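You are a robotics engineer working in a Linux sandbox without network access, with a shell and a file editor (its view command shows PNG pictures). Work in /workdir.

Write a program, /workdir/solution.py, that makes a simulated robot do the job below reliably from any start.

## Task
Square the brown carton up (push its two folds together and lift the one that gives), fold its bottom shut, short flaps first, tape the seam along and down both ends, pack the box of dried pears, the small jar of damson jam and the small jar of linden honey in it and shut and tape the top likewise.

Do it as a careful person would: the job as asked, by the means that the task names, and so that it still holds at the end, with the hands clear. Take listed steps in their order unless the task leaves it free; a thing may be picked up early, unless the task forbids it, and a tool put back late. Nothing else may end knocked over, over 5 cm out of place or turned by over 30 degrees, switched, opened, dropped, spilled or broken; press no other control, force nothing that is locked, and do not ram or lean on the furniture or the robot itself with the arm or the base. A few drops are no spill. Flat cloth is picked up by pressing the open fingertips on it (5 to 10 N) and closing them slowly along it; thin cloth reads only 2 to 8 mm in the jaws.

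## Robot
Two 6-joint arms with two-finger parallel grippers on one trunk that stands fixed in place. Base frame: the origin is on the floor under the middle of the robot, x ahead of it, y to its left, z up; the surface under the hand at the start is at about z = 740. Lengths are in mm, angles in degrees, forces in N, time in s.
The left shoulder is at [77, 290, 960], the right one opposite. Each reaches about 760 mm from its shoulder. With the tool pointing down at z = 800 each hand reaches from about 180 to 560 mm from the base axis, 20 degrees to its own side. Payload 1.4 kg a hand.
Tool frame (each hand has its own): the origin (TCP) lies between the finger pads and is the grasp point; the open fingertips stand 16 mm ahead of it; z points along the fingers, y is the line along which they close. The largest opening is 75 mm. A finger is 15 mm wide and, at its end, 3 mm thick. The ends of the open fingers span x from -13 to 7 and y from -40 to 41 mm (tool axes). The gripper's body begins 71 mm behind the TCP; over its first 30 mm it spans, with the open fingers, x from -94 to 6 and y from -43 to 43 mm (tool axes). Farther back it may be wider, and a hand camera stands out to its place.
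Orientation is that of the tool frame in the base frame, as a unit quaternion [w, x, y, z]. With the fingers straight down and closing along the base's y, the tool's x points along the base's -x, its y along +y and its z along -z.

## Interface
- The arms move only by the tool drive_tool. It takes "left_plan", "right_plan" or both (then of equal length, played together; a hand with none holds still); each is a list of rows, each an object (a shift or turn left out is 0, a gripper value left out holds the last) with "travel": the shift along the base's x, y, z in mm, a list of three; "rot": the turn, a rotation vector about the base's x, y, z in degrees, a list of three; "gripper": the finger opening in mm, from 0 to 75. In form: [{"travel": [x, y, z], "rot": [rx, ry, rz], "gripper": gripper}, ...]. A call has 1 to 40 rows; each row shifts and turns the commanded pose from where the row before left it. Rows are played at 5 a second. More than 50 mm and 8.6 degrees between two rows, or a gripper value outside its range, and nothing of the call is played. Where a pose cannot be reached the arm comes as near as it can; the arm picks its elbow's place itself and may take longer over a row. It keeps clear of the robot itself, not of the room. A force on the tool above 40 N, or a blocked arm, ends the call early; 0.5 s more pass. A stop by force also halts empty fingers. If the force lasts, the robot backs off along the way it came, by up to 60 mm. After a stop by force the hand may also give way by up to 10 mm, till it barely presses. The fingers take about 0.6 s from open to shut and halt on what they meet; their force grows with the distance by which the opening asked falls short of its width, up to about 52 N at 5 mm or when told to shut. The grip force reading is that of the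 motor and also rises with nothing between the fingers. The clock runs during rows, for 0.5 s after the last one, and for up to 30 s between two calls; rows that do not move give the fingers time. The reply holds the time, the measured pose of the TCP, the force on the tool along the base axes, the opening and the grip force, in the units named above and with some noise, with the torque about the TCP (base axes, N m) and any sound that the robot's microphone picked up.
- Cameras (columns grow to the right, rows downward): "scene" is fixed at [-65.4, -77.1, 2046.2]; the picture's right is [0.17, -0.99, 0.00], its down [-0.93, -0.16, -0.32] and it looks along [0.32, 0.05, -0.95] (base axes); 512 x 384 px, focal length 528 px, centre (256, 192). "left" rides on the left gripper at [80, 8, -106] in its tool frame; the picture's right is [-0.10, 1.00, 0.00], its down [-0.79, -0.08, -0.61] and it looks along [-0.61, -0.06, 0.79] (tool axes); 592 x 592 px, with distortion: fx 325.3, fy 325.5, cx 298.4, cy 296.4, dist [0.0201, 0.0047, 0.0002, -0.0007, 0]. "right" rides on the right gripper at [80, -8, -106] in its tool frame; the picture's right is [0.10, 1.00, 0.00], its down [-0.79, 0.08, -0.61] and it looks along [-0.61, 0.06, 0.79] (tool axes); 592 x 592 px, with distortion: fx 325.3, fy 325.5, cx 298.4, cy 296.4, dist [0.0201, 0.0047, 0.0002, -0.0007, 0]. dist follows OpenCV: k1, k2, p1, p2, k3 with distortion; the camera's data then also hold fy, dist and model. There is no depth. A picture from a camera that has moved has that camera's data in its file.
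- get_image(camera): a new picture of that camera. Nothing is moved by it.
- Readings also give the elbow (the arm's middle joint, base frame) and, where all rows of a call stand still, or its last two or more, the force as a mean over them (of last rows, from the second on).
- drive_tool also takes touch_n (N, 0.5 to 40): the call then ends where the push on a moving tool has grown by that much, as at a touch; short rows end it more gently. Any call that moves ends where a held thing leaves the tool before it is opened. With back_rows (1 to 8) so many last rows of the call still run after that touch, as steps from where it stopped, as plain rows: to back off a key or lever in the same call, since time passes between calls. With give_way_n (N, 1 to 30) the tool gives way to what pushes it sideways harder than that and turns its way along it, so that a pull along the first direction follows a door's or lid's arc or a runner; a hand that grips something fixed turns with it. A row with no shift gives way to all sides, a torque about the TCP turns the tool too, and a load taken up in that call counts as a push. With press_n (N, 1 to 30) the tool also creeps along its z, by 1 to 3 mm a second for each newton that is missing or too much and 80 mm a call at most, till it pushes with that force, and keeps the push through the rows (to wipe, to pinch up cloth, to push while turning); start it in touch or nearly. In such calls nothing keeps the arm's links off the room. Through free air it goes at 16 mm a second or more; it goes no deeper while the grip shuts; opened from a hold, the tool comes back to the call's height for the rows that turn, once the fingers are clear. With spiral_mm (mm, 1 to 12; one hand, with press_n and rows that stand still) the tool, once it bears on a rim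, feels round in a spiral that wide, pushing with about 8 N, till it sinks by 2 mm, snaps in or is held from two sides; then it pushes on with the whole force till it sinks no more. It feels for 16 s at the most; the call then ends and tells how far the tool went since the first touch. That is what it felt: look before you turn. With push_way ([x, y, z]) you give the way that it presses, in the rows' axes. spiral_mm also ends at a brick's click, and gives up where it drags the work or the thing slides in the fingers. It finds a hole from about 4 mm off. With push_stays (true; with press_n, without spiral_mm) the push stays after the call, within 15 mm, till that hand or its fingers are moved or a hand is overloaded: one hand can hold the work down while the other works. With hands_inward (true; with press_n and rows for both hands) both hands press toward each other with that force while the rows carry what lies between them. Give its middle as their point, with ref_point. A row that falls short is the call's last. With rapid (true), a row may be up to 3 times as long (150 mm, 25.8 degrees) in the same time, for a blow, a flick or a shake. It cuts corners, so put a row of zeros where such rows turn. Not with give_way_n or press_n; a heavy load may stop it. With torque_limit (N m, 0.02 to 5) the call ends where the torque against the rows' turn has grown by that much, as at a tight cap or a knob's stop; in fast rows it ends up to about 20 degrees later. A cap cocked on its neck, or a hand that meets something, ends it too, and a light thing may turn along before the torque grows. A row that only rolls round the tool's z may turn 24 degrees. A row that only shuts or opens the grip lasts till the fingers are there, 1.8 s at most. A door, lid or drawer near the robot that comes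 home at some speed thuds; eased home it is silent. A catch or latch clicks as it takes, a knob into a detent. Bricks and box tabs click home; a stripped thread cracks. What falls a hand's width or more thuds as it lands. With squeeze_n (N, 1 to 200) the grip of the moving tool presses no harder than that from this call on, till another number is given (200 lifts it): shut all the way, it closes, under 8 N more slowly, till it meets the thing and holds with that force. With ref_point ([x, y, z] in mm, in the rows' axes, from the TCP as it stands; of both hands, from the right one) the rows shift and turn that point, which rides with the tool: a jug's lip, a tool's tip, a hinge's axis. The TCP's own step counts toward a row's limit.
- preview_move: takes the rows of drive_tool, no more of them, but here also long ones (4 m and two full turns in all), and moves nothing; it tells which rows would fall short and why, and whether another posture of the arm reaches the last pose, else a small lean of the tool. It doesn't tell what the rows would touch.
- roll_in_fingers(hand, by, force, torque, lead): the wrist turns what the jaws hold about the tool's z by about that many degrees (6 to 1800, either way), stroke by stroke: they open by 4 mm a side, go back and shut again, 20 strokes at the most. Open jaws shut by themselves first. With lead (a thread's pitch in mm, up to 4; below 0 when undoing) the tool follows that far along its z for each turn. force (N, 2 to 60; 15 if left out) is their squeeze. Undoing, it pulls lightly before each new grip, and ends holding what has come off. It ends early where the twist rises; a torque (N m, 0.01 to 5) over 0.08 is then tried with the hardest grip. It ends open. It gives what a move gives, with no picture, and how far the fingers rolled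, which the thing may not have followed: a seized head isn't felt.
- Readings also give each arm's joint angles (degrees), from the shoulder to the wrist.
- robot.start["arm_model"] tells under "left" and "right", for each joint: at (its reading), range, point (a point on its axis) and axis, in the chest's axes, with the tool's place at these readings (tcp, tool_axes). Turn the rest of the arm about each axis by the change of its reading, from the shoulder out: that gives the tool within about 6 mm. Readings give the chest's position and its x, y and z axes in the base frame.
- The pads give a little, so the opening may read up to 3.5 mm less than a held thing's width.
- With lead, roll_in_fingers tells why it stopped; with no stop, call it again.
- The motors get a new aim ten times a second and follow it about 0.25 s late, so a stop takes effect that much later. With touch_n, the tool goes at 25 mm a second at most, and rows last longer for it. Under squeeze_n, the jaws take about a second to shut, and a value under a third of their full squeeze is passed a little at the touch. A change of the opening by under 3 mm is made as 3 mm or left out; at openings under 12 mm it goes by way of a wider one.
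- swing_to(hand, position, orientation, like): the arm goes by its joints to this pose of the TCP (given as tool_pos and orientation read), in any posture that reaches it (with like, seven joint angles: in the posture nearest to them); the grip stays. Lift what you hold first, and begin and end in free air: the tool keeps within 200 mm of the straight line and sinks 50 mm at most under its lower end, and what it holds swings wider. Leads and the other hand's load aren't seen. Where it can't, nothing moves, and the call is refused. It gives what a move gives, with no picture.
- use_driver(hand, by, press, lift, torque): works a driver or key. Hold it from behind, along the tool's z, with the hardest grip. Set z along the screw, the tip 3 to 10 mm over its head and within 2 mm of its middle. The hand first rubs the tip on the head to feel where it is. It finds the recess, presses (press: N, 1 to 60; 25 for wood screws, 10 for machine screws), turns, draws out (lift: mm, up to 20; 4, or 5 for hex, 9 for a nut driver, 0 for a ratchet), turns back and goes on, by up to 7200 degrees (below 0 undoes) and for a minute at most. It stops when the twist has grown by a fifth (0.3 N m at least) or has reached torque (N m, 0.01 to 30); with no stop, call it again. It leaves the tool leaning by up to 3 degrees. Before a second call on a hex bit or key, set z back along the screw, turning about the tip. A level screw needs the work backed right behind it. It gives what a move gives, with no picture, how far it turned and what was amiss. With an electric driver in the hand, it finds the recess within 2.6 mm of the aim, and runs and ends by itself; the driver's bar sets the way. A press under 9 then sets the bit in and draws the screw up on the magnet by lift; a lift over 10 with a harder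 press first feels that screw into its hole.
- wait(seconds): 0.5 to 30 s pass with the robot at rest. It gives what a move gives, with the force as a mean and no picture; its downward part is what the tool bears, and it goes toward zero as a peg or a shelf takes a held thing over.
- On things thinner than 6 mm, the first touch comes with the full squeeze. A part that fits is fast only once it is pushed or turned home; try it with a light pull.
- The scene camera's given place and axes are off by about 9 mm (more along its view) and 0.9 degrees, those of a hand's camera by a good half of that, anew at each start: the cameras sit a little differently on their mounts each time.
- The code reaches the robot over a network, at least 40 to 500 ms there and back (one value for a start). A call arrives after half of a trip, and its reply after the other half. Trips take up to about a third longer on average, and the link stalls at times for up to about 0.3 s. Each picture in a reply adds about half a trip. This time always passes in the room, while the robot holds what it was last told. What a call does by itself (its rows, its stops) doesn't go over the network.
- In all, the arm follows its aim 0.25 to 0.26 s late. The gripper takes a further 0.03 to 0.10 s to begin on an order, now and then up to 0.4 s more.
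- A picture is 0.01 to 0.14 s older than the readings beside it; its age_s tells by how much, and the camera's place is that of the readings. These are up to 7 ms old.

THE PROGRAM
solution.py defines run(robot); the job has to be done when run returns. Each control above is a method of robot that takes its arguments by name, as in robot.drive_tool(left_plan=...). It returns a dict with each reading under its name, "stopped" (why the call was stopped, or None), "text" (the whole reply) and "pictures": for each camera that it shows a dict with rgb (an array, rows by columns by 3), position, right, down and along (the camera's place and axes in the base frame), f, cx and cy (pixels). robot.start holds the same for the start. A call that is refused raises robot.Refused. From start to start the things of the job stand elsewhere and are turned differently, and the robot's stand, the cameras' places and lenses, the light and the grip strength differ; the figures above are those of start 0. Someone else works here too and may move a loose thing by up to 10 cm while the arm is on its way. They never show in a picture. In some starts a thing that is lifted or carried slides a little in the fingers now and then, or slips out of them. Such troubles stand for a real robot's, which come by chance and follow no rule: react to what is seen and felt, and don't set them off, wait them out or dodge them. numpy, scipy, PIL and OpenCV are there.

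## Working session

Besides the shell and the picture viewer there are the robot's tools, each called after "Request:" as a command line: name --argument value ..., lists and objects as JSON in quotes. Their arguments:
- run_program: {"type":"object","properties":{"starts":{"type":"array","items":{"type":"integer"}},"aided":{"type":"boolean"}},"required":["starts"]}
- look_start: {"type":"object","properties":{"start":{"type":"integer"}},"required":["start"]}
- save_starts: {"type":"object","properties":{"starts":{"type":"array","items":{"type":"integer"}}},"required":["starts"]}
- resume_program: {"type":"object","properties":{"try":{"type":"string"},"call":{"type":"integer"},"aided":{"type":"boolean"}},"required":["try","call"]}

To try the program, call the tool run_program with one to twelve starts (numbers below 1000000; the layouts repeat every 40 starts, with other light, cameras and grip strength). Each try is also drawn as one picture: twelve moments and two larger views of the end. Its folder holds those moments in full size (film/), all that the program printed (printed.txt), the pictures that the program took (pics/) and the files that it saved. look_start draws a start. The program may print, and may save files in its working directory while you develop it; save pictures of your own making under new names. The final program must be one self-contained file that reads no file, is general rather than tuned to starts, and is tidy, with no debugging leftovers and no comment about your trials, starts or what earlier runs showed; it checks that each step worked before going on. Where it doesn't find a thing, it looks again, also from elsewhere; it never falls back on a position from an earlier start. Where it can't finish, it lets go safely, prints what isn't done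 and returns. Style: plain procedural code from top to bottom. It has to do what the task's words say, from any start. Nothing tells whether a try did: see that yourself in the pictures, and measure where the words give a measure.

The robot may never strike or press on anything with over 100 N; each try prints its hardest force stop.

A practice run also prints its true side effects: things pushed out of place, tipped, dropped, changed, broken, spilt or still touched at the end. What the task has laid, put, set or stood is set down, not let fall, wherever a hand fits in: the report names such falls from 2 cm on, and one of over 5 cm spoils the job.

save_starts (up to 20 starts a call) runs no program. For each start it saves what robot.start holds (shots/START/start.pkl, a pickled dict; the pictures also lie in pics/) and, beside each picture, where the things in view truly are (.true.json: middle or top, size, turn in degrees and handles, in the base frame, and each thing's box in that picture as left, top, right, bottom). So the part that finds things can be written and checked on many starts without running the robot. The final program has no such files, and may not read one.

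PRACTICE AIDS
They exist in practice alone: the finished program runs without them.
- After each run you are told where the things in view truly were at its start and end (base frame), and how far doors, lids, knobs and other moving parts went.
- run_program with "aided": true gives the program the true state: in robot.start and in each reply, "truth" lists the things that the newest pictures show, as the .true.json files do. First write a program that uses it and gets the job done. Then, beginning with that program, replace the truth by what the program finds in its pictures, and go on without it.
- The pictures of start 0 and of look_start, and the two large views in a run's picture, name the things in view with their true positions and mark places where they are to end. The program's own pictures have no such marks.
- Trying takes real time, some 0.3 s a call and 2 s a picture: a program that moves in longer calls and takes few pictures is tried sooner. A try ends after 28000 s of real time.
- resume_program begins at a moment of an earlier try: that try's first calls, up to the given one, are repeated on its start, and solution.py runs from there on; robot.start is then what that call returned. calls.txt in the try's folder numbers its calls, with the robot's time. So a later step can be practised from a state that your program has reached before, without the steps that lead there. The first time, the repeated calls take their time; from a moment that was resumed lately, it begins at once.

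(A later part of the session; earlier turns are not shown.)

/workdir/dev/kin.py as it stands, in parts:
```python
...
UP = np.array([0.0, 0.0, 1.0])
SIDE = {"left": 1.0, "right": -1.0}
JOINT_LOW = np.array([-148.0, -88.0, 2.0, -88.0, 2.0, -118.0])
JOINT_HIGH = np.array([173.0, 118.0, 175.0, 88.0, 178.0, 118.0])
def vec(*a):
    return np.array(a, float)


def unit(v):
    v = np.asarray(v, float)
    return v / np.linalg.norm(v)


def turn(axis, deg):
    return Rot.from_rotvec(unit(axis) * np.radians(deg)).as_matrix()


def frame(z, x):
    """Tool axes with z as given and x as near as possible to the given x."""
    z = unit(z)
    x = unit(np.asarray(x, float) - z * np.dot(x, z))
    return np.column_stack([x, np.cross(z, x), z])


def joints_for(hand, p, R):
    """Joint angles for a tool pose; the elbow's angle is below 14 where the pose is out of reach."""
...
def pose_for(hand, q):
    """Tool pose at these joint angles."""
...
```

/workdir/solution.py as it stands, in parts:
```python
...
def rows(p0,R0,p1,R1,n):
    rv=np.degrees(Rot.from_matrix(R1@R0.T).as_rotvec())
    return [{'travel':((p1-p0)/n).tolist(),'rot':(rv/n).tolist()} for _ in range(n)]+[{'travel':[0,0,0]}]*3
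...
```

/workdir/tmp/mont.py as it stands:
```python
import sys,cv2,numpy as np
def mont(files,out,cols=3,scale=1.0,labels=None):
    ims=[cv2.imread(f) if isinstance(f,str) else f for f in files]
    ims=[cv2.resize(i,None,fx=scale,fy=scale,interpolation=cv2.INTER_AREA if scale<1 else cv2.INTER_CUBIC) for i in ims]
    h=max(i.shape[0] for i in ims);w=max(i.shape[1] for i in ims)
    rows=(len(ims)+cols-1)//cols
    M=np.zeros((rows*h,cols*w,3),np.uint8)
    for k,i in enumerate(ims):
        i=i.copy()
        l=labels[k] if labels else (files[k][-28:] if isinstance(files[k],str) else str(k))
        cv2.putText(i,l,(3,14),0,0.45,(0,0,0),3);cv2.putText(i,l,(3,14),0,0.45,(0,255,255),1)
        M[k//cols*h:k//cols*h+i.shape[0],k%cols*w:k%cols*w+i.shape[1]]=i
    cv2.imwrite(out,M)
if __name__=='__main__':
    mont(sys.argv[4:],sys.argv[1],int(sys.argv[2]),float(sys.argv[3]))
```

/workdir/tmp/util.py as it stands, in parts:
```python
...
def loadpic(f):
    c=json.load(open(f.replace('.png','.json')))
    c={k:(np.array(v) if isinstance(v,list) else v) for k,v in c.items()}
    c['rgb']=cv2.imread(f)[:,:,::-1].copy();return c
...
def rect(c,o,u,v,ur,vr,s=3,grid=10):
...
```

```bash
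cd /workdir; cat > tmp/t2.py <<'E'
import sys; sys.path.insert(0,'tmp')
from util import *
from kin import *
np.set_printoptions(precision=2)
def jac(h,q):
    p,R=pose_for(h,q);J=np.zeros((6,6))
    for i in range(6):
        d=np.zeros(6);d[i]=0.01
        p1,R1=pose_for(h,q+d)
        J[:3,i]=(p1-p)/1000/np.radians(0.01);J[3:,i]=Rot.from_matrix(R1@R.T).as_rotvec()/np.radians(0.01)
    return J
for f in sorted(glob.glob('runs/00[56]*/log.pkl')):
    log=pickle.load(open(f,'rb'))
    for h in SIDE:
        E=[];T=[];D=[];P=[];last=None
        for q,r in log:
            m=np.delete(r[h+'_joint angles'],2)
            E.append(q[h]-m);T.append(-jac(h,m).T@np.r_[r[h+'_mean force'],r[h+'_wrist_torque']])
            D.append(q[h]-last if last is not None else np.zeros(6));last=q[h]
            P.append(pose_for(h,m)[0]-r[h+'_tool_pos'])
        E,T,D=map(np.array,(E,T,D))
        print(f,h,'fk err',np.abs(P).max(0))
        for i in range(6):
            k=np.polyfit(E[:,i],T[:,i],1);big=np.abs(D[:,i])>3
            up=E[big&(D[:,i]>0),i];dn=E[big&(D[:,i]<0),i]
            print('  ',i,'K %.1f Nm/rad zero at %.2f res %.2f deg'%(k[0]*57.3,-k[1]/k[0],np.std(T[:,i]-np.polyval(k,E[:,i]))/k[0]),'up %.2f+-%.2f down %.2f+-%.2f'%(up.mean(),up.std(),dn.mean(),dn.std()))
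print(np.c_[D,E][:12])
E
python3 tmp/t2.py
```

```text
runs/005_start1/log.pkl left fk err [0.52 0.51 0.7 ]
   0 K 9.0 Nm/rad zero at -0.12 res 1.10 deg up 0.33+-0.13 down -0.27+-0.12
   1 K -1.9 Nm/rad zero at -1.34 res -12.38 deg up 0.78+-0.67 down -1.46+-0.24
   2 K 50.7 Nm/rad zero at 0.15 res 0.39 deg up 0.90+-0.30 down -0.55+-0.89
   3 K 2.8 Nm/rad zero at 1.06 res 12.08 deg up 0.32+-0.49 down -0.87+-0.25
   4 K 2.2 Nm/rad zero at 0.06 res 2.04 deg up 0.68+-0.17 down -0.98+-0.31
   5 K 2.8 Nm/rad zero at -0.12 res 1.28 deg up 0.68+-0.18 down -0.82+-0.15
runs/005_start1/log.pkl right fk err [0.38 0.44 0.68]
   0 K 25.7 Nm/rad zero at -0.06 res 0.39 deg up 0.34+-0.20 down -0.51+-0.12
   1 K 1.1 Nm/rad zero at 8.43 res 23.63 deg up 1.57+-0.29 down -0.92+-0.33
   2 K 44.6 Nm/rad zero at -0.61 res 0.51 deg up 0.23+-0.37 down -1.78+-0.40
   3 K 2.0 Nm/rad zero at 0.90 res 16.75 deg up 1.02+-0.23 down -0.76+-0.14
   4 K 1.5 Nm/rad zero at -0.93 res 3.89 deg up 0.88+-0.14 down -0.89+-0.13
   5 K 3.7 Nm/rad zero at -0.57 res 0.84 deg up 0.53+-0.25 down -1.03+-0.25
runs/005_start24/log.pkl left fk err [0.44 0.49 0.59]
   0 K 14.5 Nm/rad zero at -0.21 res 0.83 deg up 0.22+-0.14 down -0.55+-0.10
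   1 K -2.4 Nm/rad zero at -0.77 res -10.43 deg up 0.44+-0.68 down -1.49+-0.14
   2 K 50.1 Nm/rad zero at 0.58 res 0.42 deg up 1.43+-0.19 down -0.11+-0.91
   3 K 3.0 Nm/rad zero at 0.24 res 11.57 deg up 0.12+-0.69 down -1.33+-0.28
   4 K 2.8 Nm/rad zero at 0.09 res 1.86 deg up 0.60+-0.26 down -0.94+-0.36
   5 K 1.5 Nm/rad zero at -0.18 res 2.23 deg up 0.80+-0.19 down -1.09+-0.09
runs/005_start24/log.pkl right fk err [0.31 0.51 0.5 ]
   0 K 16.1 Nm/rad zero at 0.02 res 0.59 deg up 0.24+-0.18 down -0.25+-0.09
   1 K 0.6 Nm/rad zero at 12.71 res 39.85 deg up 1.42+-0.37 down -1.14+-0.27
   2 K 50.9 Nm/rad zero at -0.55 res 0.44 deg up 0.31+-0.47 down -1.50+-0.52
   3 K -1.8 Nm/rad zero at -0.49 res -19.83 deg up 1.05+-0.22 down -0.60+-0.20
   4 K 1.8 Nm/rad zero at -0.57 res 2.32 deg up 0.81+-0.17 down -0.78+-0.18
   5 K 4.1 Nm/rad zero at -0.32 res 0.78 deg up 0.71+-0.26 down -0.98+-0.21
[[  0.     0.     0.     0.     0.     0.    -0.2    1.11  -0.85  -0.45   1.05  -0.78]
 [  4.    -4.    -4.     4.    -4.     4.     0.3   -1.49  -0.85   0.65  -0.85   0.92]
 [ -1.    -1.    -1.     1.     1.     1.    -0.3   -1.49  -1.25   0.95   0.25   1.02]
 [ -0.55  -3.17  -4.8  -15.68 -14.43  19.6    0.05  -1.37  -0.16  -0.63  -0.48   1.12]
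 [  4.    -4.     4.     4.    -4.    -4.     0.55  -1.47   0.64   1.07  -0.58  -0.58]
 [ -1.     1.    -1.    -1.     1.     1.    -0.05  -0.47  -0.46   0.07   0.32   0.42]
 [-13.57  -2.73   4.57   0.74 -14.68 -17.66  -0.22  -1.29   0.31   0.82  -0.66  -0.74]
 [  4.     4.     4.    -4.     4.     4.     0.48   0.81   0.51  -0.48   0.94   1.06]
 [  1.    -1.     1.     1.     1.     1.     0.68  -0.19   0.51   0.62   1.14   1.16]
 [ 13.38   4.43   2.38 -11.95  12.92  53.7    0.17   1.14  -0.11  -0.53   0.56   0.96]
 [  4.     4.    -4.    -4.    -4.     4.     0.27   1.34  -1.81  -0.33  -0.84   0.96]
 [ -1.     1.    -1.     1.     1.     1.    -0.33   1.34  -1.71   0.67   0.16   0.96]]
```

```bash
cd /workdir
cat > dev/move.py <<'E'


LAG = np.array([0.35, 1.2, 0.85, 0.8, 0.8, 0.8])
STIFF = np.array([80.0, 80.0, 80.0, 10.0, 10.0, 10.0])
ARM = {"left": {}, "right": {}}


class Trouble(Exception):
    """A step did not work."""


def note(reply):
    for hand, arm in ARM.items():
        w, x, y, z = reply[hand + "_orientation"]
        arm["p"] = vec(*reply[hand + "_tool_pos"])
        arm["R"] = Rot.from_quat([x, y, z, w]).as_matrix()
        arm["q"] = np.delete(vec(*reply[hand + "_joint angles"]), 2)
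        arm["gap"] = reply[hand + "_opening"]
        arm["force"] = vec(*reply[hand + "_wrist_force"])


def reset_aim(hand):
    arm = ARM[hand]
    arm["aim"] = (arm["p"], arm["R"])
    arm["goal"] = at(arm["p"], arm["R"])
    arm["way"] = np.zeros(6)
    arm["bias"] = np.zeros(6)


def at(p, R, grip=None, push=(0, 0, 0), spot=(0, 0, 0)):
    """A waypoint: the tool's point `spot` is at p and exerts the force `push`."""
    spot = np.asarray(spot, float)
    return {"p": np.asarray(p, float) - R @ spot, "R": R, "grip": grip, "push": np.asarray(push, float), "spot": spot}


def between(a, b, t):
    R = Rot.from_rotvec(t * Rot.from_matrix(b["R"] @ a["R"].T).as_rotvec()).as_matrix() @ a["R"]
    spot = b["spot"]
    p = (1 - t) * (a["p"] + a["R"] @ spot) + t * (b["p"] + b["R"] @ spot)
    return at(p, R, b["grip"], (1 - t) * a["push"] + t * b["push"], spot)


def levers(hand, q, spot):
    """How far the tool's point moves, in mm for a degree of each joint."""
    poses = [pose_for(hand, q + d) for d in np.vstack([np.zeros(6), 0.01 * np.eye(6)])]
    points = np.array([p + R @ spot for p, R in poses])
    return (points[1:] - points[0]) / 0.01


def wind_up(hand, q, w):
    """How far the soft joints have to be led for the waypoint's push."""
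    if not w["push"].any():
        return np.zeros(6)
    return np.degrees(np.degrees(levers(hand, q, w["spot"]) @ w["push"] / 1000) / STIFF)


def go(robot, left=None, right=None, speed=150, spin=30, free=False):
    """Play the waypoints of one or both hands, leading each joint by its friction's lag."""
    paths = {h: [w] if isinstance(w, dict) else list(w) for h, w in (("left", left), ("right", right)) if w is not None}
    count = max(len(p) for p in paths.values())
    paths = {h: [ARM[h]["goal"]] + p + p[-1:] * (count - len(p)) for h, p in paths.items()}
    steps = {h: [] for h in paths}
    for k in range(count):
        n = 1
        for path in paths.values():
            a, b = path[k], path[k + 1]
            angle = np.degrees(Rot.from_matrix(b["R"] @ a["R"].T).magnitude())
            n = max(n, np.linalg.norm(b["p"] - a["p"]) * 5 / speed, angle * 5 / spin, np.linalg.norm(b["push"] - a["push"]) / 2)
        n = int(np.ceil(n - 1e-6))
        for h, path in paths.items():
            steps[h] += [between(path[k], path[k + 1], (i + 1) / n) for i in range(n)]
    aims, moved = {}, {}
    for h in paths:
        arm = ARM[h]
        last = joints_for(h, arm["goal"]["p"], arm["goal"]["R"])
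        aims[h], run_on, way = [arm["aim"]], np.zeros(6), arm["way"]
        for w in steps[h]:
            q = joints_for(h, w["p"], w["R"])
            if np.any(q < JOINT_LOW + vec(0, 0, 14, -1, 0, 0)) or np.any(q > JOINT_HIGH + 1):
                raise Trouble("the %s hand cannot reach %s (joints %s)" % (h, w["p"].round(), q.round()))
            way = np.clip(way + (q - last) / 0.15, -1, 1)
            run_on = np.where((q - last) * run_on < 0, 0, run_on) + q - last
            led = q + LAG * way + arm["bias"] + wind_up(h, q, w)
            aims[h].append(pose_for(h, np.clip(led, JOINT_LOW + vec(1, 1, 18, 1, 1, 1), JOINT_HIGH - 1)))
            last = q
        moved[h] = (way, np.abs(run_on) > 1, last)
    plans = {h: [] for h in paths}
    for i in range(len(steps[h])):
        shifts = {h: a[i + 1][0] - a[i][0] for h, a in aims.items()}
        turns = {h: np.degrees(Rot.from_matrix(a[i + 1][1] @ a[i][1].T).as_rotvec()) for h, a in aims.items()}
        n = 1 + int(max(max(np.linalg.norm(shifts[h]) / 49, np.linalg.norm(turns[h]) / 8.5) for h in paths))
        for h in paths:
            row = {"travel": (shifts[h] / n).tolist(), "rot": (turns[h] / n).tolist()}
            if steps[h][i]["grip"] is not None:
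                row["gripper"] = float(steps[h][i]["grip"])
            plans[h] += [row] * n
    for i in range(0, len(plans[h]), 40):
        reply = robot.drive_tool(**{h + "_plan": rows[i:i + 40] for h, rows in plans.items()})
        note(reply)
        if reply["stopped"]:
            for h in paths:
                reset_aim(h)
            raise Trouble("a move was stopped: %s" % reply["stopped"])
    for h, (way, ran, q) in moved.items():
        arm = ARM[h]
        arm.update(aim=aims[h][-1], goal=dict(paths[h][-1], grip=None), way=way)
        if free:
            arm["bias"] = arm["bias"] + np.where(ran, 0.8 * (q - arm["q"]), 0)
    return reply


def grip(robot, hand, opening, squeeze=200):
    note(robot.drive_tool(**{hand + "_plan": [{"gripper": float(opening)}] * 3}, squeeze_n=squeeze))
    return ARM[hand]["gap"]
E
cat > dev/dbg.py <<'E'


import os,time,pickle,sys,traceback
np.set_printoptions(precision=1,suppress=True,linewidth=170)
TR={}
class Spy:
    def __init__(s,robot):
        s.r=robot;s.start=robot.start;s.Refused=robot.Refused;s.n=0;s.last=robot.start;s.log=[];s.k=0
        s.upd(robot.start)
    def upd(s,r):
        if 'truth' in r:
            for t in TR.values(): t['old']=True
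            for t in r['truth']: TR[t['name'].replace('brown carton ','')]=t
    def __getattr__(s,name):
        def f(**kw):
            r=getattr(s.r,name)(**kw);s.n+=1;s.upd(r)
            if 'time_s' in r:
                s.last=r
                extra=[l for l in r['text'].split('\n') if not l.startswith(('left_','right_','chest','time_s','truth')) and 'joints allow' not in l]
                if extra: print('   !',s.n,' | '.join(extra)[:260])
            s.log.append((name,kw,{k:v for k,v in r.items() if k not in('pictures',)}))
            return r
        return f
def tr():
    o=[]
    for n,t in TR.items():
        if t.get('old'): continue
        if n=='brown carton': o.insert(0,'C%s y%d t%s'%([int(x) for x in t['centre']],t['yaw'],t.get('tilt')))
        elif 'now' in t: o.append(''.join(w[0] for w in n.replace('back','K').split()[:2])+'%d'%t['now'])
    return ' '.join(sorted(o,key=lambda s:(s[0]!='C',s[1],s[0])))
def snap(robot,label,cams=('scene',)):
    for c in cams:
        g=robot.get_image(camera=c)
        robot.k+=1
        cv2.imwrite('s%02d_%s_%s.png'%(robot.k,label,c[0]),g['pictures'][c]['rgb'][:,:,::-1])
    print(robot.n,label,tr())
def st(h):
    a=ARM[h];return '%s p%s e%s F%s g%.0f'%(h[0],a['p'].round(),(a['p']-a['goal']['p']).round(),a['force'].round(),a['gap'])
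def mark(robot,name,**kw):
    pickle.dump((ARM,kw,robot.n),open('mark_%s.pkl'%name,'wb'));print('MARK',name,'call',robot.n)
def restore(robot,path):
    a,kw,n=pickle.load(open('/workdir/runs/'+path,'rb'));ARM.update(a);robot.n=n;note(robot.start);return kw
def run(robot):
    robot=Spy(robot)
    if 'time_s' in robot.start:
        note(robot.start)
        for h in ARM: reset_aim(h)
    try: main(robot)
    except Exception: print(traceback.format_exc()[-700:])
    pickle.dump(robot.log,open('log.pkl','wb'))
E
cat > mk.sh <<'E'
cd /workdir; cat dev/kin.py dev/move.py dev/dbg.py "$@" > solution.py; python3 -c "import ast;ast.parse(open('solution.py').read())"
E
cat > sv.sh <<'E'
# montage of the snaps of the latest (or given) run:  sv.sh cols scale [run] [glob]
cd /workdir; d=${3:-$(ls -td runs/* | head -1)}; python3 tmp/mont.py tmp/m.png ${1:-3} ${2:-1} $d/${4:-s[0-9]*}.png
E
chmod +x *.sh
cat > dev/x1.py <<'E'
TIP=vec(0,0,16)
def main(robot):
    D=frame((0,0,-1),(-1,0,0))
    go(robot,right=at((430,-110,800),D,40,spot=TIP),free=True);print(st('right'))
    go(robot,right=at((430,-110,770),D,spot=TIP),free=True);print(st('right'))
    for z in [760,755,750,745,740,735]:
        go(robot,right=at((430,-110,z),D,spot=TIP));print(z,st('right'),joints_for('right',*ARM['right']['aim'])-ARM['right']['q'],robot.last['right_wrist_torque'])
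    snap(robot,'press')
    go(robot,right=at((430,-110,750),D,spot=TIP,push=(0,0,-5)));print(st('right'))
    go(robot,right=at((400,-40,750),D,spot=TIP,push=(0,0,-5)),speed=50);print(st('right'),joints_for('right',*ARM['right']['aim'])-ARM['right']['q'],robot.last['right_wrist_torque'])
    snap(robot,'drag')
    go(robot,right=at((400,-40,750),turn(UP,-20)@D,spot=TIP,push=(0,0,-5)),speed=50,spin=15);print(st('right'),joints_for('right',*ARM['right']['aim'])-ARM['right']['q'],robot.last['right_wrist_torque'])
    snap(robot,'turn')
    go(robot,right=at((400,-40,800),D,75,spot=TIP),free=True);print(st('right'))
    go(robot,right=[at((420,-40,750),D,spot=TIP),at((420,-40,750),D,spot=TIP,push=(0,0,-5))]);print(st('right'))
    go(robot,right=at((420,-40,750),turn(UP,-20)@D,spot=TIP,push=(0,0,-5)),speed=50,spin=15);print(st('right'),joints_for('right',*ARM['right']['aim'])-ARM['right']['q'],robot.last['right_wrist_torque'])
    snap(robot,'turn',('right','scene'))
    go(robot,right=at((400,-40,800),D,75,spot=TIP),free=True);print(st('right'))
    mark(robot,'a')
E
./mk.sh dev/x1.py
```

```text
(no output)
```

Request:
run_program --starts '[1]' --aided true

```text
start 1: the program ran to its end; ended at 29 s after 20 calls; force stops 0; side effects: none; picture: runs/006_start1/film.png
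truly, at the start (base frame, mm): brown carton middle [446.0, -31.0, 742.0], turned -75.0 degrees; box of dried pears middle [648.0, 197.0, 770.0], turned -98.0 degrees; brown carton inside top [403.0, -43.0, 813.0], turned -75.0 degrees; small jar of damson jam middle [620.0, 29.0, 776.0], turned 70.0 degrees; small jar of linden honey middle [533.0, 219.0, 776.0], turned -125.0 degrees; brown carton front bottom flap middle [363.0, -54.0, 742.0], turned to 0.0 degrees (shut 90.0, open 0.0); brown carton left bottom flap middle [359.0, -24.0, 748.0], turned to 0.0 degrees (shut 90.0, open 0.0); brown carton back bottom flap middle [399.0, -189.0, 751.0], turned to 0.0 degrees (shut 90.0, open 0.0); brown carton left wall middle [438.0, -2.0, 748.0], turned to 2.0 degrees (shut 90.0, open 0.0); brown carton right bottom flap middle [411.0, -217.0, 744.0], turned to -0.0 degrees (shut 90.0, open 0.0); brown carton back wall middle [482.0, -167.0, 751.0], turned to 178.0 degrees (shut 90.0, open 0.0); brown carton right wall middle [490.0, -196.0, 744.0], turned to 2.0 degrees (shut 90.0, open 0.0); brown carton left top flap middle [518.0, 19.0, 748.0], turned to 0.0 degrees (shut 90.0, open 0.0); brown carton front top flap middle [529.0, -9.0, 742.0], turned to 0.0 degrees (shut 90.0, open 0.0); brown carton back top flap middle [566.0, -144.0, 751.0], turned to 0.0 degrees (shut 90.0, open 0.0); brown carton right top flap middle [570.0, -174.0, 744.0], turned to -0.0 degrees (shut 90.0, open 0.0)
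truly, at the end (base frame, mm): brown carton middle [436.0, 17.0, 742.0], turned -77.0 degrees; box of dried pears middle [648.0, 197.0, 770.0], turned -98.0 degrees; brown carton inside top [393.0, 7.0, 813.0], turned -77.0 degrees; small jar of damson jam middle [620.0, 29.0, 776.0], turned 70.0 degrees; small jar of linden honey middle [533.0, 219.0, 776.0], turned -125.0 degrees; brown carton front bottom flap middle [352.0, -2.0, 742.0], turned to 0.0 degrees (shut 90.0, open 0.0); brown carton left bottom flap middle [349.0, 28.0, 748.0], turned to 0.0 degrees (shut 90.0, open 0.0); brown carton left wall middle [430.0, 47.0, 748.0], turned to 2.0 degrees (shut 90.0, open 0.0); brown carton back bottom flap middle [383.0, -138.0, 751.0], turned to 0.0 degrees (shut 90.0, open 0.0); brown carton back wall middle [467.0, -119.0, 751.0], turned to 178.0 degrees (shut 90.0, open 0.0); brown carton right bottom flap middle [394.0, -167.0, 744.0], turned to -0.0 degrees (shut 90.0, open 0.0); brown carton right wall middle [474.0, -149.0, 744.0], turned to 2.0 degrees (shut 90.0, open 0.0); brown carton front top flap middle [520.0, 36.0, 742.0], turned to 0.0 degrees (shut 90.0, open 0.0); brown carton left top flap middle [510.0, 65.0, 748.0], turned to 0.0 degrees (shut 90.0, open 0.0); brown carton back top flap middle [551.0, -100.0, 751.0], turned to 0.0 degrees (shut 90.0, open 0.0); brown carton right top flap middle [554.0, -130.0, 744.0], turned to -0.0 degrees (shut 90.0, open 0.0)
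truly, parts that move: brown carton front bottom flap turns from 90 (shut) to 0 (open) degrees: 0 at the start, 0 to 0 on the way, 0 at the end; brown carton left bottom flap turns from 90 (shut) to 0 (open) degrees: 0 at the start, 0 to 0 on the way, 0 at the end; brown carton back bottom flap turns from 90 (shut) to 0 (open) degrees: 0 at the start, 0 to 0 on the way, 0 at the end; brown carton left wall turns from 90 (shut) to 0 (open) degrees: 2 at the start, 2 to 2 on the way, 2 at the end; brown carton right bottom flap turns from 90 (shut) to 0 (open) degrees: -0 at the start, -0 to -0 on the way, -0 at the end; brown carton back wall turns from 90 (shut) to 0 (open) degrees: 178 at the start, 178 to 178 on the way, 178 at the end; brown carton right wall turns from 90 (shut) to 0 (open) degrees: 2 at the start, 2 to 2 on the way, 2 at the end; brown carton left top flap turns from 90 (shut) to 0 (open) degrees: 0 at the start, 0 to 0 on the way, 0 at the end
r p[ 428. -110.  813.] e[-2.  0. -3.] F[-5. -1. -1.] g40
r p[ 429. -110.  785.] e[-1. -0. -1.] F[-0.  2.  1.] g40
760 r p[ 433. -108.  780.] e[3. 2. 4.] F[-1.  0.  1.] g40 [-0.6  1.1  1.5 -1.4  0.6 -0.8] [-0.02, 0.08, -0.01]
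755 r p[ 433. -109.  776.] e[3. 1. 5.] F[ 0. -0.  2.] g40 [-0.6  1.2  1.4 -1.3  0.6 -0.8] [0.02, 0.04, -0.02]
750 r p[ 433. -109.  771.] e[3. 1. 5.] F[0. 1. 2.] g40 [-0.6  1.3  1.2 -1.2  0.6 -0.8] [0.03, 0.06, -0.01]
745 r p[ 433. -109.  769.] e[3. 1. 8.] F[0. 1. 3.] g40 [-0.6  1.6  1.2 -1.5  0.6 -0.8] [-0.03, 0.09, -0.01]
740 r p[ 433. -109.  768.] e[ 3.  1. 12.] F[-0.  0.  6.] g40 [-0.6  2.2  1.4 -2.2  0.6 -0.8] [-0.06, 0.03, -0.01]
735 r p[ 433. -109.  768.] e[ 3.  1. 17.] F[-1.  1.  9.] g40 [-0.5  2.8  1.5 -2.9  0.6 -0.8] [-0.13, 0.08, -0.04]
9 press C[446, -32, 742] y-75 t0 Kb0 fb0 lb0 rb0 Kt0 ft0 lt0 rt0 Kw178 lw2 rw2
r p[ 434. -109.  769.] e[4. 1. 3.] F[1. 2. 2.] g40
r p[412. -54. 770.] e[ 12. -14.   4.] F[-2. -5.  7.] g40 [ 1.3  2.9  0.1 -0.6 -1.6  1.7] [0.09, -0.06, 0.06]
12 drag C[432, 7, 742] y-77 t0 Kb0 fb0 lb0 rb0 Kt0 ft0 lt0 rt0 Kw178 lw2 rw2
r p[405. -52. 770.] e[  5. -12.   4.] F[5. 0. 7.] g40 [-0.1  0.6  1.4 -2.8 -1.3  2. ] [0.1, -0.02, 0.04]
14 turn C[432, 7, 742] y-77 t0 Kb0 fb0 lb0 rb0 Kt0 ft0 lt0 rt0 Kw178 lw2 rw2
r p[405. -46. 813.] e[ 5. -6. -3.] F[ 0. -0. -1.] g75
r p[420. -43. 770.] e[ 0. -3.  4.] F[-3. -3.  5.] g75
r p[409. -40. 770.] e[-11.   0.   4.] F[0. 2. 5.] g75 [-1.1  0.4  1.  -3.2  1.6  2. ] [0.15, -0.15, 0.09]
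19 turn C[436, 17, 742] y-77 t0 Kb0 fb0 lb0 rb0 Kt0 ft0 lt0 rt0 Kw178 lw2 rw2
r p[402. -37. 818.] e[2. 3. 2.] F[-0. -0. -2.] g75
MARK a call 20
```

```bash
cd /workdir; cat > dev/x2.py <<'E'
TIP=vec(0,0,16)
def main(robot):
    L=frame((0.25,-1,-0.05),(0,0,1))
    L=frame((0.25,-1,-0.5),(0,0,-1))
    go(robot,left=[at((300,300,1000),frame((0.4,-0.4,-1),(-1,0.7,0))),at((330,170,1000),L)],free=True);print(st('left'))
    for nm,x,g in [('side',(-1,0,0),0),('front',(0,1,0),0),('fronto',(0,1,0),75)]:
        go(robot,right=at((380,-170,930),frame((0,0,-1),x),g),free=True);print(st('right'))
        grip(robot,'right',g)
        snap(robot,nm,('left',))
        pickle.dump(ARM,open(nm+'.pkl','wb'))
E
./mk.sh dev/x2.py
```

```text
(no output)
```

Request:
run_program --starts '[1]'

```text
start 1: the program ran to its end; ended at 19 s after 10 calls; force stops 0; side effects: none; picture: runs/007_start1/film.png
truly, at the start (base frame, mm): brown carton middle [446.0, -31.0, 742.0], turned -75.0 degrees; box of dried pears middle [648.0, 197.0, 770.0], turned -98.0 degrees; brown carton inside top [403.0, -43.0, 813.0], turned -75.0 degrees; small jar of damson jam middle [620.0, 29.0, 776.0], turned 70.0 degrees; small jar of linden honey middle [533.0, 219.0, 776.0], turned -125.0 degrees; brown carton front bottom flap middle [363.0, -54.0, 742.0], turned to 0.0 degrees (shut 90.0, open 0.0); brown carton left bottom flap middle [359.0, -24.0, 748.0], turned to 0.0 degrees (shut 90.0, open 0.0); brown carton back bottom flap middle [399.0, -189.0, 751.0], turned to 0.0 degrees (shut 90.0, open 0.0); brown carton left wall middle [438.0, -2.0, 748.0], turned to 2.0 degrees (shut 90.0, open 0.0); brown carton right bottom flap middle [411.0, -217.0, 744.0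], turned to -0.0 degrees (shut 90.0, open 0.0); brown carton back wall middle [482.0, -167.0, 751.0], turned to 178.0 degrees (shut 90.0, open 0.0); brown carton right wall middle [490.0, -196.0, 744.0], turned to 2.0 degrees (shut 90.0, open 0.0); brown carton left top flap middle [518.0, 19.0, 748.0], turned to 0.0 degrees (shut 90.0, open 0.0); brown carton front top flap middle [529.0, -9.0, 742.0], turned to 0.0 degrees (shut 90.0, open 0.0); brown carton back top flap middle [566.0, -144.0, 751.0], turned to 0.0 degrees (shut 90.0, open 0.0); brown carton right top flap middle [570.0, -174.0, 744.0], turned to -0.0 degrees (shut 90.0, open 0.0)
truly, at the end (base frame, mm): box of dried pears middle [648.0, 197.0, 770.0], turned -98.0 degrees; brown carton inside top [403.0, -43.0, 813.0], turned -75.0 degrees; small jar of damson jam middle [620.0, 29.0, 776.0], turned 70.0 degrees; brown carton back bottom flap middle [399.0, -189.0, 751.0], turned to 0.0 degrees (shut 90.0, open 0.0); brown carton right bottom flap middle [411.0, -217.0, 744.0], turned to -0.0 degrees (shut 90.0, open 0.0); brown carton back wall middle [482.0, -167.0, 751.0], turned to 178.0 degrees (shut 90.0, open 0.0); brown carton right wall middle [490.0, -196.0, 744.0], turned to 2.0 degrees (shut 90.0, open 0.0); brown carton front bottom flap middle [363.0, -54.0, 742.0], turned to 0.0 degrees (shut 90.0, open 0.0); brown carton left bottom flap middle [359.0, -24.0, 748.0], turned to 0.0 degrees (shut 90.0, open 0.0); brown carton left wall middle [438.0, -2.0, 748.0], turned to 2.0 degrees (shut 90.0, open 0.0); brown carton back top flap middle [566.0, -144.0, 751.0], turned to 0.0 degrees (shut 90.0, open 0.0); brown carton right top flap middle [570.0, -174.0, 744.0], turned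 to -0.0 degrees (shut 90.0, open 0.0); brown carton front top flap middle [529.0, -9.0, 742.0], turned to 0.0 degrees (shut 90.0, open 0.0); brown carton left top flap middle [518.0, 19.0, 748.0], turned to 0.0 degrees (shut 90.0, open 0.0); red tape gun middle [541.0, -528.0, 769.0], turned 32.0 degrees
truly, parts that move: brown carton front bottom flap turns from 90 (shut) to 0 (open) degrees: 0 at the start, 0 to 0 on the way, 0 at the end; brown carton left bottom flap turns from 90 (shut) to 0 (open) degrees: 0 at the start, 0 to 0 on the way, 0 at the end; brown carton back bottom flap turns from 90 (shut) to 0 (open) degrees: 0 at the start, 0 to 0 on the way, 0 at the end; brown carton left wall turns from 90 (shut) to 0 (open) degrees: 2 at the start, 2 to 2 on the way, 2 at the end; brown carton right bottom flap turns from 90 (shut) to 0 (open) degrees: -0 at the start, -0 to -0 on the way, -0 at the end; brown carton back wall turns from 90 (shut) to 0 (open) degrees: 178 at the start, 178 to 178 on the way, 178 at the end; brown carton right wall turns from 90 (shut) to 0 (open) degrees: 2 at the start, 2 to 2 on the way, 2 at the end; brown carton left top flap turns from 90 (shut) to 0 (open) degrees: 0 at the start, 0 to 0 on the way, 0 at the end
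l p[329. 173. 994.] e[-1.  3. -6.] F[0. 1. 2.] g75
r p[ 376. -172.  926.] e[-4. -2. -4.] F[-4. -2. -2.] g0
4 side 
r p[ 382. -168.  933.] e[2. 2. 3.] F[3. 1. 1.] g0
7 front 
r p[ 381. -168.  930.] e[1. 2. 0.] F[4. 1. 1.] g75
10 fronto
```

```bash
cd /workdir; python3 -c "
import sys; sys.path.insert(0,'tmp')
from util import *
d='runs/007_start1/'
fs=sorted(glob.glob(d+'pics/*left.png'))[1:]
ims=[]
for f,n in zip(fs,['side','front','fronto']):
    a=pickle.load(open(d+n+'.pkl','rb'))['right'];R=a['R']
    ims.append(rect(loadpic(f),a['p'],R[:,0] if n=='side' else R[:,1],-R[:,2],(-130,130),(-40,290),2.3))
mont(ims,'tmp/m.png',3,labels=['']*4)
"
```

```text
(no output)
```

View /workdir/tmp/m.png

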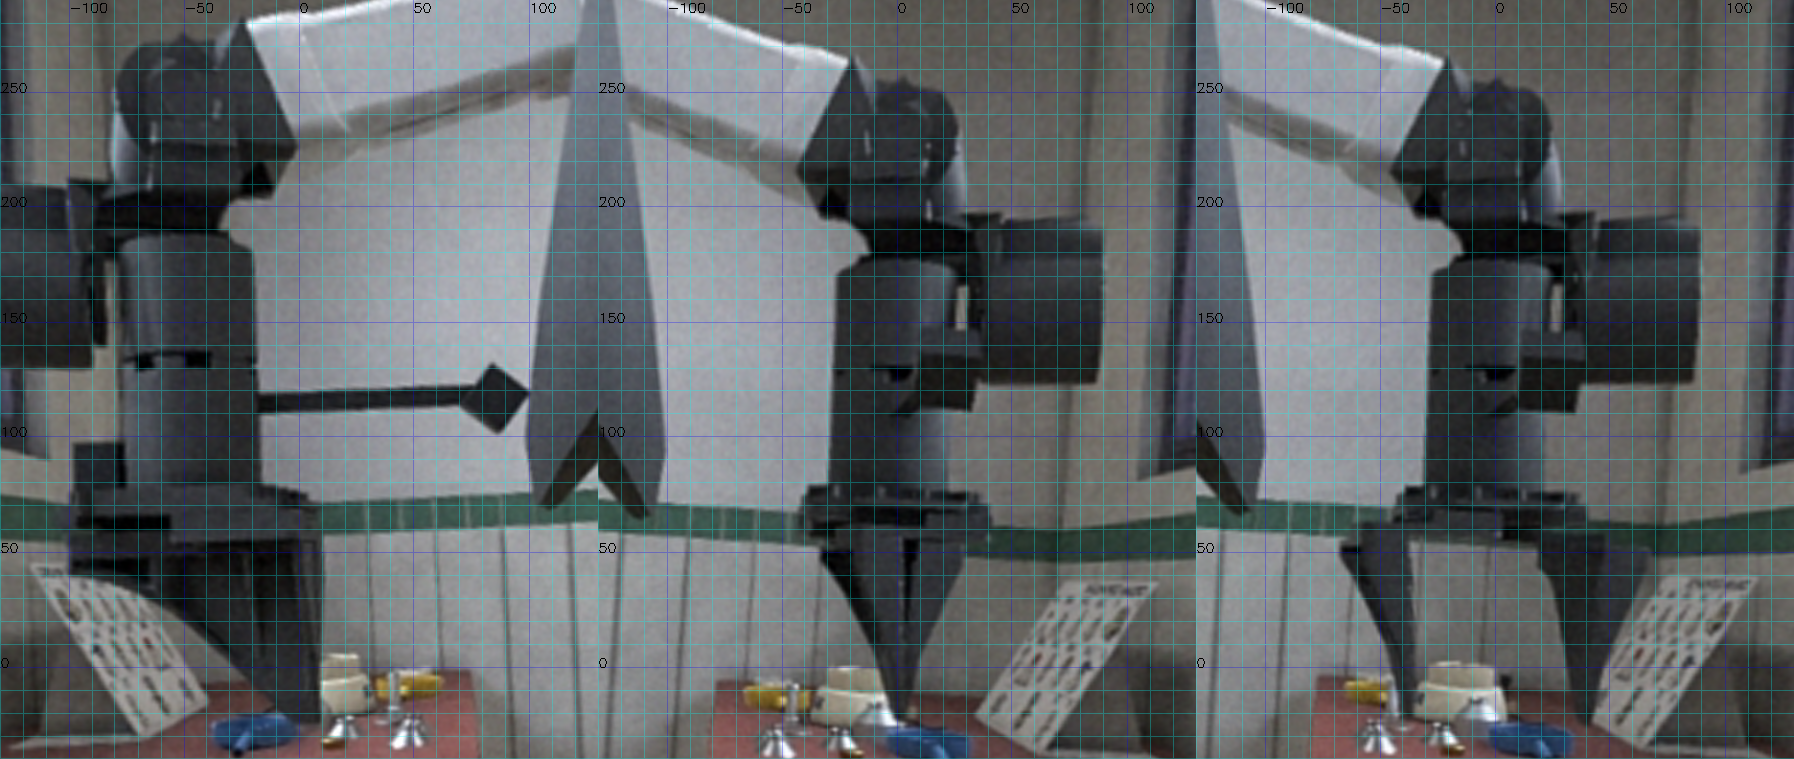

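```bash
cd /workdir
cat > dev/x2.py <<'E'
TIP=vec(0,0,16)
def main(robot):
    restore(robot,'006_start1/mark_a.pkl')
    c=vec(436,17,740);a=turn(UP,-77)[:,0];b=np.cross(UP,a)
    A=c-100*a;B=c+100*a+4*UP
    L=frame(a-UP,-b);R=frame(-a*0.7-UP,-b)
    sp=vec(0,-10,16)
    C=lambda t,r=142:B+r*(a*np.cos(np.radians(t))+UP*np.sin(np.radians(t)))
    go(robot,left=[at(A-20*a+100*UP,L,0,spot=TIP),at(A-20*a+15*UP,L,0,spot=TIP)],right=[at(C(0)+20*a+60*UP,R,20,spot=sp),at(C(0)+20*a+12*UP,R,20,spot=sp)],free=True);print(st('left'),st('right'))
    go(robot,left=[at(A-15*a+2*UP,L,spot=TIP,push=-UP),at(A+2*UP,L,spot=TIP,push=-UP)],right=[at(C(0)+15*a-2*UP,R,spot=sp,push=-UP),at(C(0)-2*UP,R,spot=sp,push=-UP)],speed=30);print(st('left'),st('right'))
    go(robot,left=at(A+2*UP,L,spot=TIP,push=-UP+3*a),right=at(C(0)-2*UP,R,spot=sp,push=-3*a),speed=30);print(st('left'),st('right'))
    snap(robot,'push',('scene','right'))
    for t in [20,45,70,90]:
        go(robot,right=[at(C(u,135),R,spot=sp,push=2*unit(A-C(u))) for u in (t-10,t)],speed=40);print(st('left'),st('right'))
        snap(robot,'t%d'%t,('scene','right') if t in(20,90) else ('scene',))
    mark(robot,'a')
    go(robot,right=[at(C(u,140),R,spot=sp) for u in (80,70,60)],speed=40);snap(robot,'b60')
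    go(robot,right=[at(C(60,140)+60*a,R,spot=sp)],speed=40);snap(robot,'free')
    robot.wait(seconds=5);snap(robot,'free')
E
./mk.sh dev/x2.py
```

```text
(no output)
```

Request:
resume_program --try "006_start1" --call 20 --aided true

```text
start 1: the program ran to its end; ended at 66 s after 21 calls; force stops 0; side effects: parcel right is still touched; parcel back is still touched; picture: runs/008_start1/film.png
truly, at the start (base frame, mm): brown carton middle [446.0, -31.0, 742.0], turned -75.0 degrees; box of dried pears middle [648.0, 197.0, 770.0], turned -98.0 degrees; brown carton inside top [403.0, -43.0, 813.0], turned -75.0 degrees; small jar of damson jam middle [620.0, 29.0, 776.0], turned 70.0 degrees; small jar of linden honey middle [533.0, 219.0, 776.0], turned -125.0 degrees; brown carton front bottom flap middle [363.0, -54.0, 742.0], turned to 0.0 degrees (shut 90.0, open 0.0); brown carton left bottom flap middle [359.0, -24.0, 748.0], turned to 0.0 degrees (shut 90.0, open 0.0); brown carton back bottom flap middle [399.0, -189.0, 751.0], turned to 0.0 degrees (shut 90.0, open 0.0); brown carton left wall middle [438.0, -2.0, 748.0], turned to 2.0 degrees (shut 90.0, open 0.0); brown carton right bottom flap middle [411.0, -217.0, 744.0], turned to -0.0 degrees (shut 90.0, open 0.0); brown carton back wall middle [482.0, -167.0, 751.0], turned to 178.0 degrees (shut 90.0, open 0.0); brown carton right wall middle [490.0, -196.0, 744.0], turned to 2.0 degrees (shut 90.0, open 0.0); brown carton left top flap middle [518.0, 19.0, 748.0], turned to 0.0 degrees (shut 90.0, open 0.0); brown carton front top flap middle [529.0, -9.0, 742.0], turned to 0.0 degrees (shut 90.0, open 0.0); brown carton back top flap middle [566.0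, -144.0, 751.0], turned to 0.0 degrees (shut 90.0, open 0.0); brown carton right top flap middle [570.0, -174.0, 744.0], turned to -0.0 degrees (shut 90.0, open 0.0)
truly, at the end (base frame, mm): brown carton middle [441.0, -15.0, 789.0], turned -76.0 degrees; box of dried pears middle [648.0, 197.0, 770.0], turned -98.0 degrees; brown carton inside top [390.0, 8.0, 853.0], turned -76.0 degrees; small jar of damson jam middle [620.0, 29.0, 776.0], turned 70.0 degrees; small jar of linden honey middle [533.0, 219.0, 776.0], turned -125.0 degrees; brown carton right wall middle [477.0, -159.0, 872.0], turned to 2.0 degrees (shut 90.0, open 0.0); brown carton back wall middle [470.0, -130.0, 863.0], turned to 178.0 degrees (shut 90.0, open 0.0); brown carton right top flap middle [557.0, -139.0, 871.0], turned to -0.0 degrees (shut 90.0, open 0.0); brown carton right bottom flap middle [397.0, -179.0, 872.0], turned to -0.0 degrees (shut 90.0, open 0.0); brown carton left wall middle [434.0, 14.0, 780.0], turned to 2.0 degrees (shut 90.0, open 0.0); brown carton back top flap middle [554.0, -110.0, 862.0], turned to 0.0 degrees (shut 90.0, open 0.0); brown carton back bottom flap middle [386.0, -151.0, 863.0], turned to 0.0 degrees (shut 90.0, open 0.0); brown carton left top flap middle [514.0, 34.0, 780.0], turned to 0.0 degrees (shut 90.0, open 0.0); brown carton left bottom flap middle [354.0, -6.0, 781.0], turned to 0.0 degrees (shut 90.0, open 0.0); brown carton front top flap middle [525.0, 6.0, 789.0], turned to 0.0 degrees (shut 90.0, open 0.0); carton leaflet middle [840.0, -185.0, 873.0], turned -86.0 degrees
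truly, parts that move: brown carton front bottom flap turns from 90 (shut) to 0 (open) degrees: 0 at the start, 0 to 0 on the way, 0 at the end; brown carton left bottom flap turns from 90 (shut) to 0 (open) degrees: 0 at the start, 0 to 0 on the way, 0 at the end; brown carton back bottom flap turns from 90 (shut) to 0 (open) degrees: 0 at the start, 0 to 0 on the way, 0 at the end; brown carton left wall turns from 90 (shut) to 0 (open) degrees: 2 at the start, 2 to 2 on the way, 2 at the end; brown carton right bottom flap turns from 90 (shut) to 0 (open) degrees: -0 at the start, -0 to -0 on the way, -0 at the end; brown carton back wall turns from 90 (shut) to 0 (open) degrees: 178 at the start, 178 to 178 on the way, 178 at the end; brown carton right wall turns from 90 (shut) to 0 (open) degrees: 2 at the start, 2 to 2 on the way, 2 at the end; brown carton left top flap turns from 90 (shut) to 0 (open) degrees: 0 at the start, 0 to 0 on the way, 0 at the end
l p[397. 146. 760.] e[-9.  1. -7.] F[ 1. -0.  1.] g0 r p[ 497. -242.  780.] e[ 2. -2.  6.] F[-0.  0.  1.] g20
l p[416. 126. 754.] e[5. 1. 1.] F[-3. -0.  2.] g0 r p[ 495. -230.  760.] e[  4. -10.  -1.] F[ 6. -3.  1.] g20
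l p[418. 122. 755.] e[ 7. -3.  1.] F[-3.  3.  2.] g0 r p[ 489. -216.  761.] e[-1.  4. -0.] F[ 4. -3. -1.] g20
25 push C[441, 15, 742] y-79 t0 Kb0 lb0 rb0 Kt0 ft0 lt0 rt0 Kw178 lw2 rw2
l p[418. 123. 754.] e[ 7. -3.  1.] F[-3.  3.  1.] g0 r p[ 490. -209.  804.] e[ 3. -4. -5.] F[ 3. -4. -2.] g20
28 t20 C[442, 16, 756] y-79 t8 Kb0 lb0 rb0 Kt0 ft0 lt0 rt0 Kw178 lw2 rw2
l p[418. 123. 754.] e[ 7. -2.  1.] F[-2.  4.  2.] g0 r p[ 488. -192.  856.] e[  8. -17.  -2.] F[ 1. -7.  1.] g20
30 t45 C[442, 20, 772] y-79 t18 Kb0 lb0 rb0 Kt0 ft0 lt0 rt0 Kw178 lw2 rw2
l p[418. 127. 753.] e[7. 1. 0.] F[-2.  8.  3.] g0 r p[ 487. -161.  898.] e[ 18. -35.   9.] F[  7. -13.   8.] g21
32 t70 C[441, 29, 787] y-78 t27 Kb0 fb0 lb0 rb0 Kt0 ft0 lt0 rt0 Kw178 lw2 rw2
l p[418. 128. 753.] e[ 7.  2. -0.] F[-3.  6.  4.] g0 r p[ 482. -126.  927.] e[ 24. -45.  29.] F[  5. -16.  12.] g22
35 t90 C[441, 38, 799] y-77 t35 Kb0 fb0 lb0 rb0 Kt0 ft0 lt0 rt0 Kw178 lw2 rw2
MARK a call 35
37 b60 C[442, 32, 790] y-77 t29 Kb0 fb0 lb0 rb0 Kt0 ft0 lt0 rt0 Kw178 lw2 rw2
39 free C[441, -14, 789] y-76 t28 Kb0 lb0 rb0 Kt0 ft0 lt0 rt0 Kw178 lw2 rw2
41 free C[441, -15, 789] y-76 t28 Kb0 lb0 rb0 Kt0 ft0 lt0 rt0 Kw178 lw2 rw2
```

```bash
cd /workdir; ./sv.sh 4 0.8
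```

```text
(no output)
```

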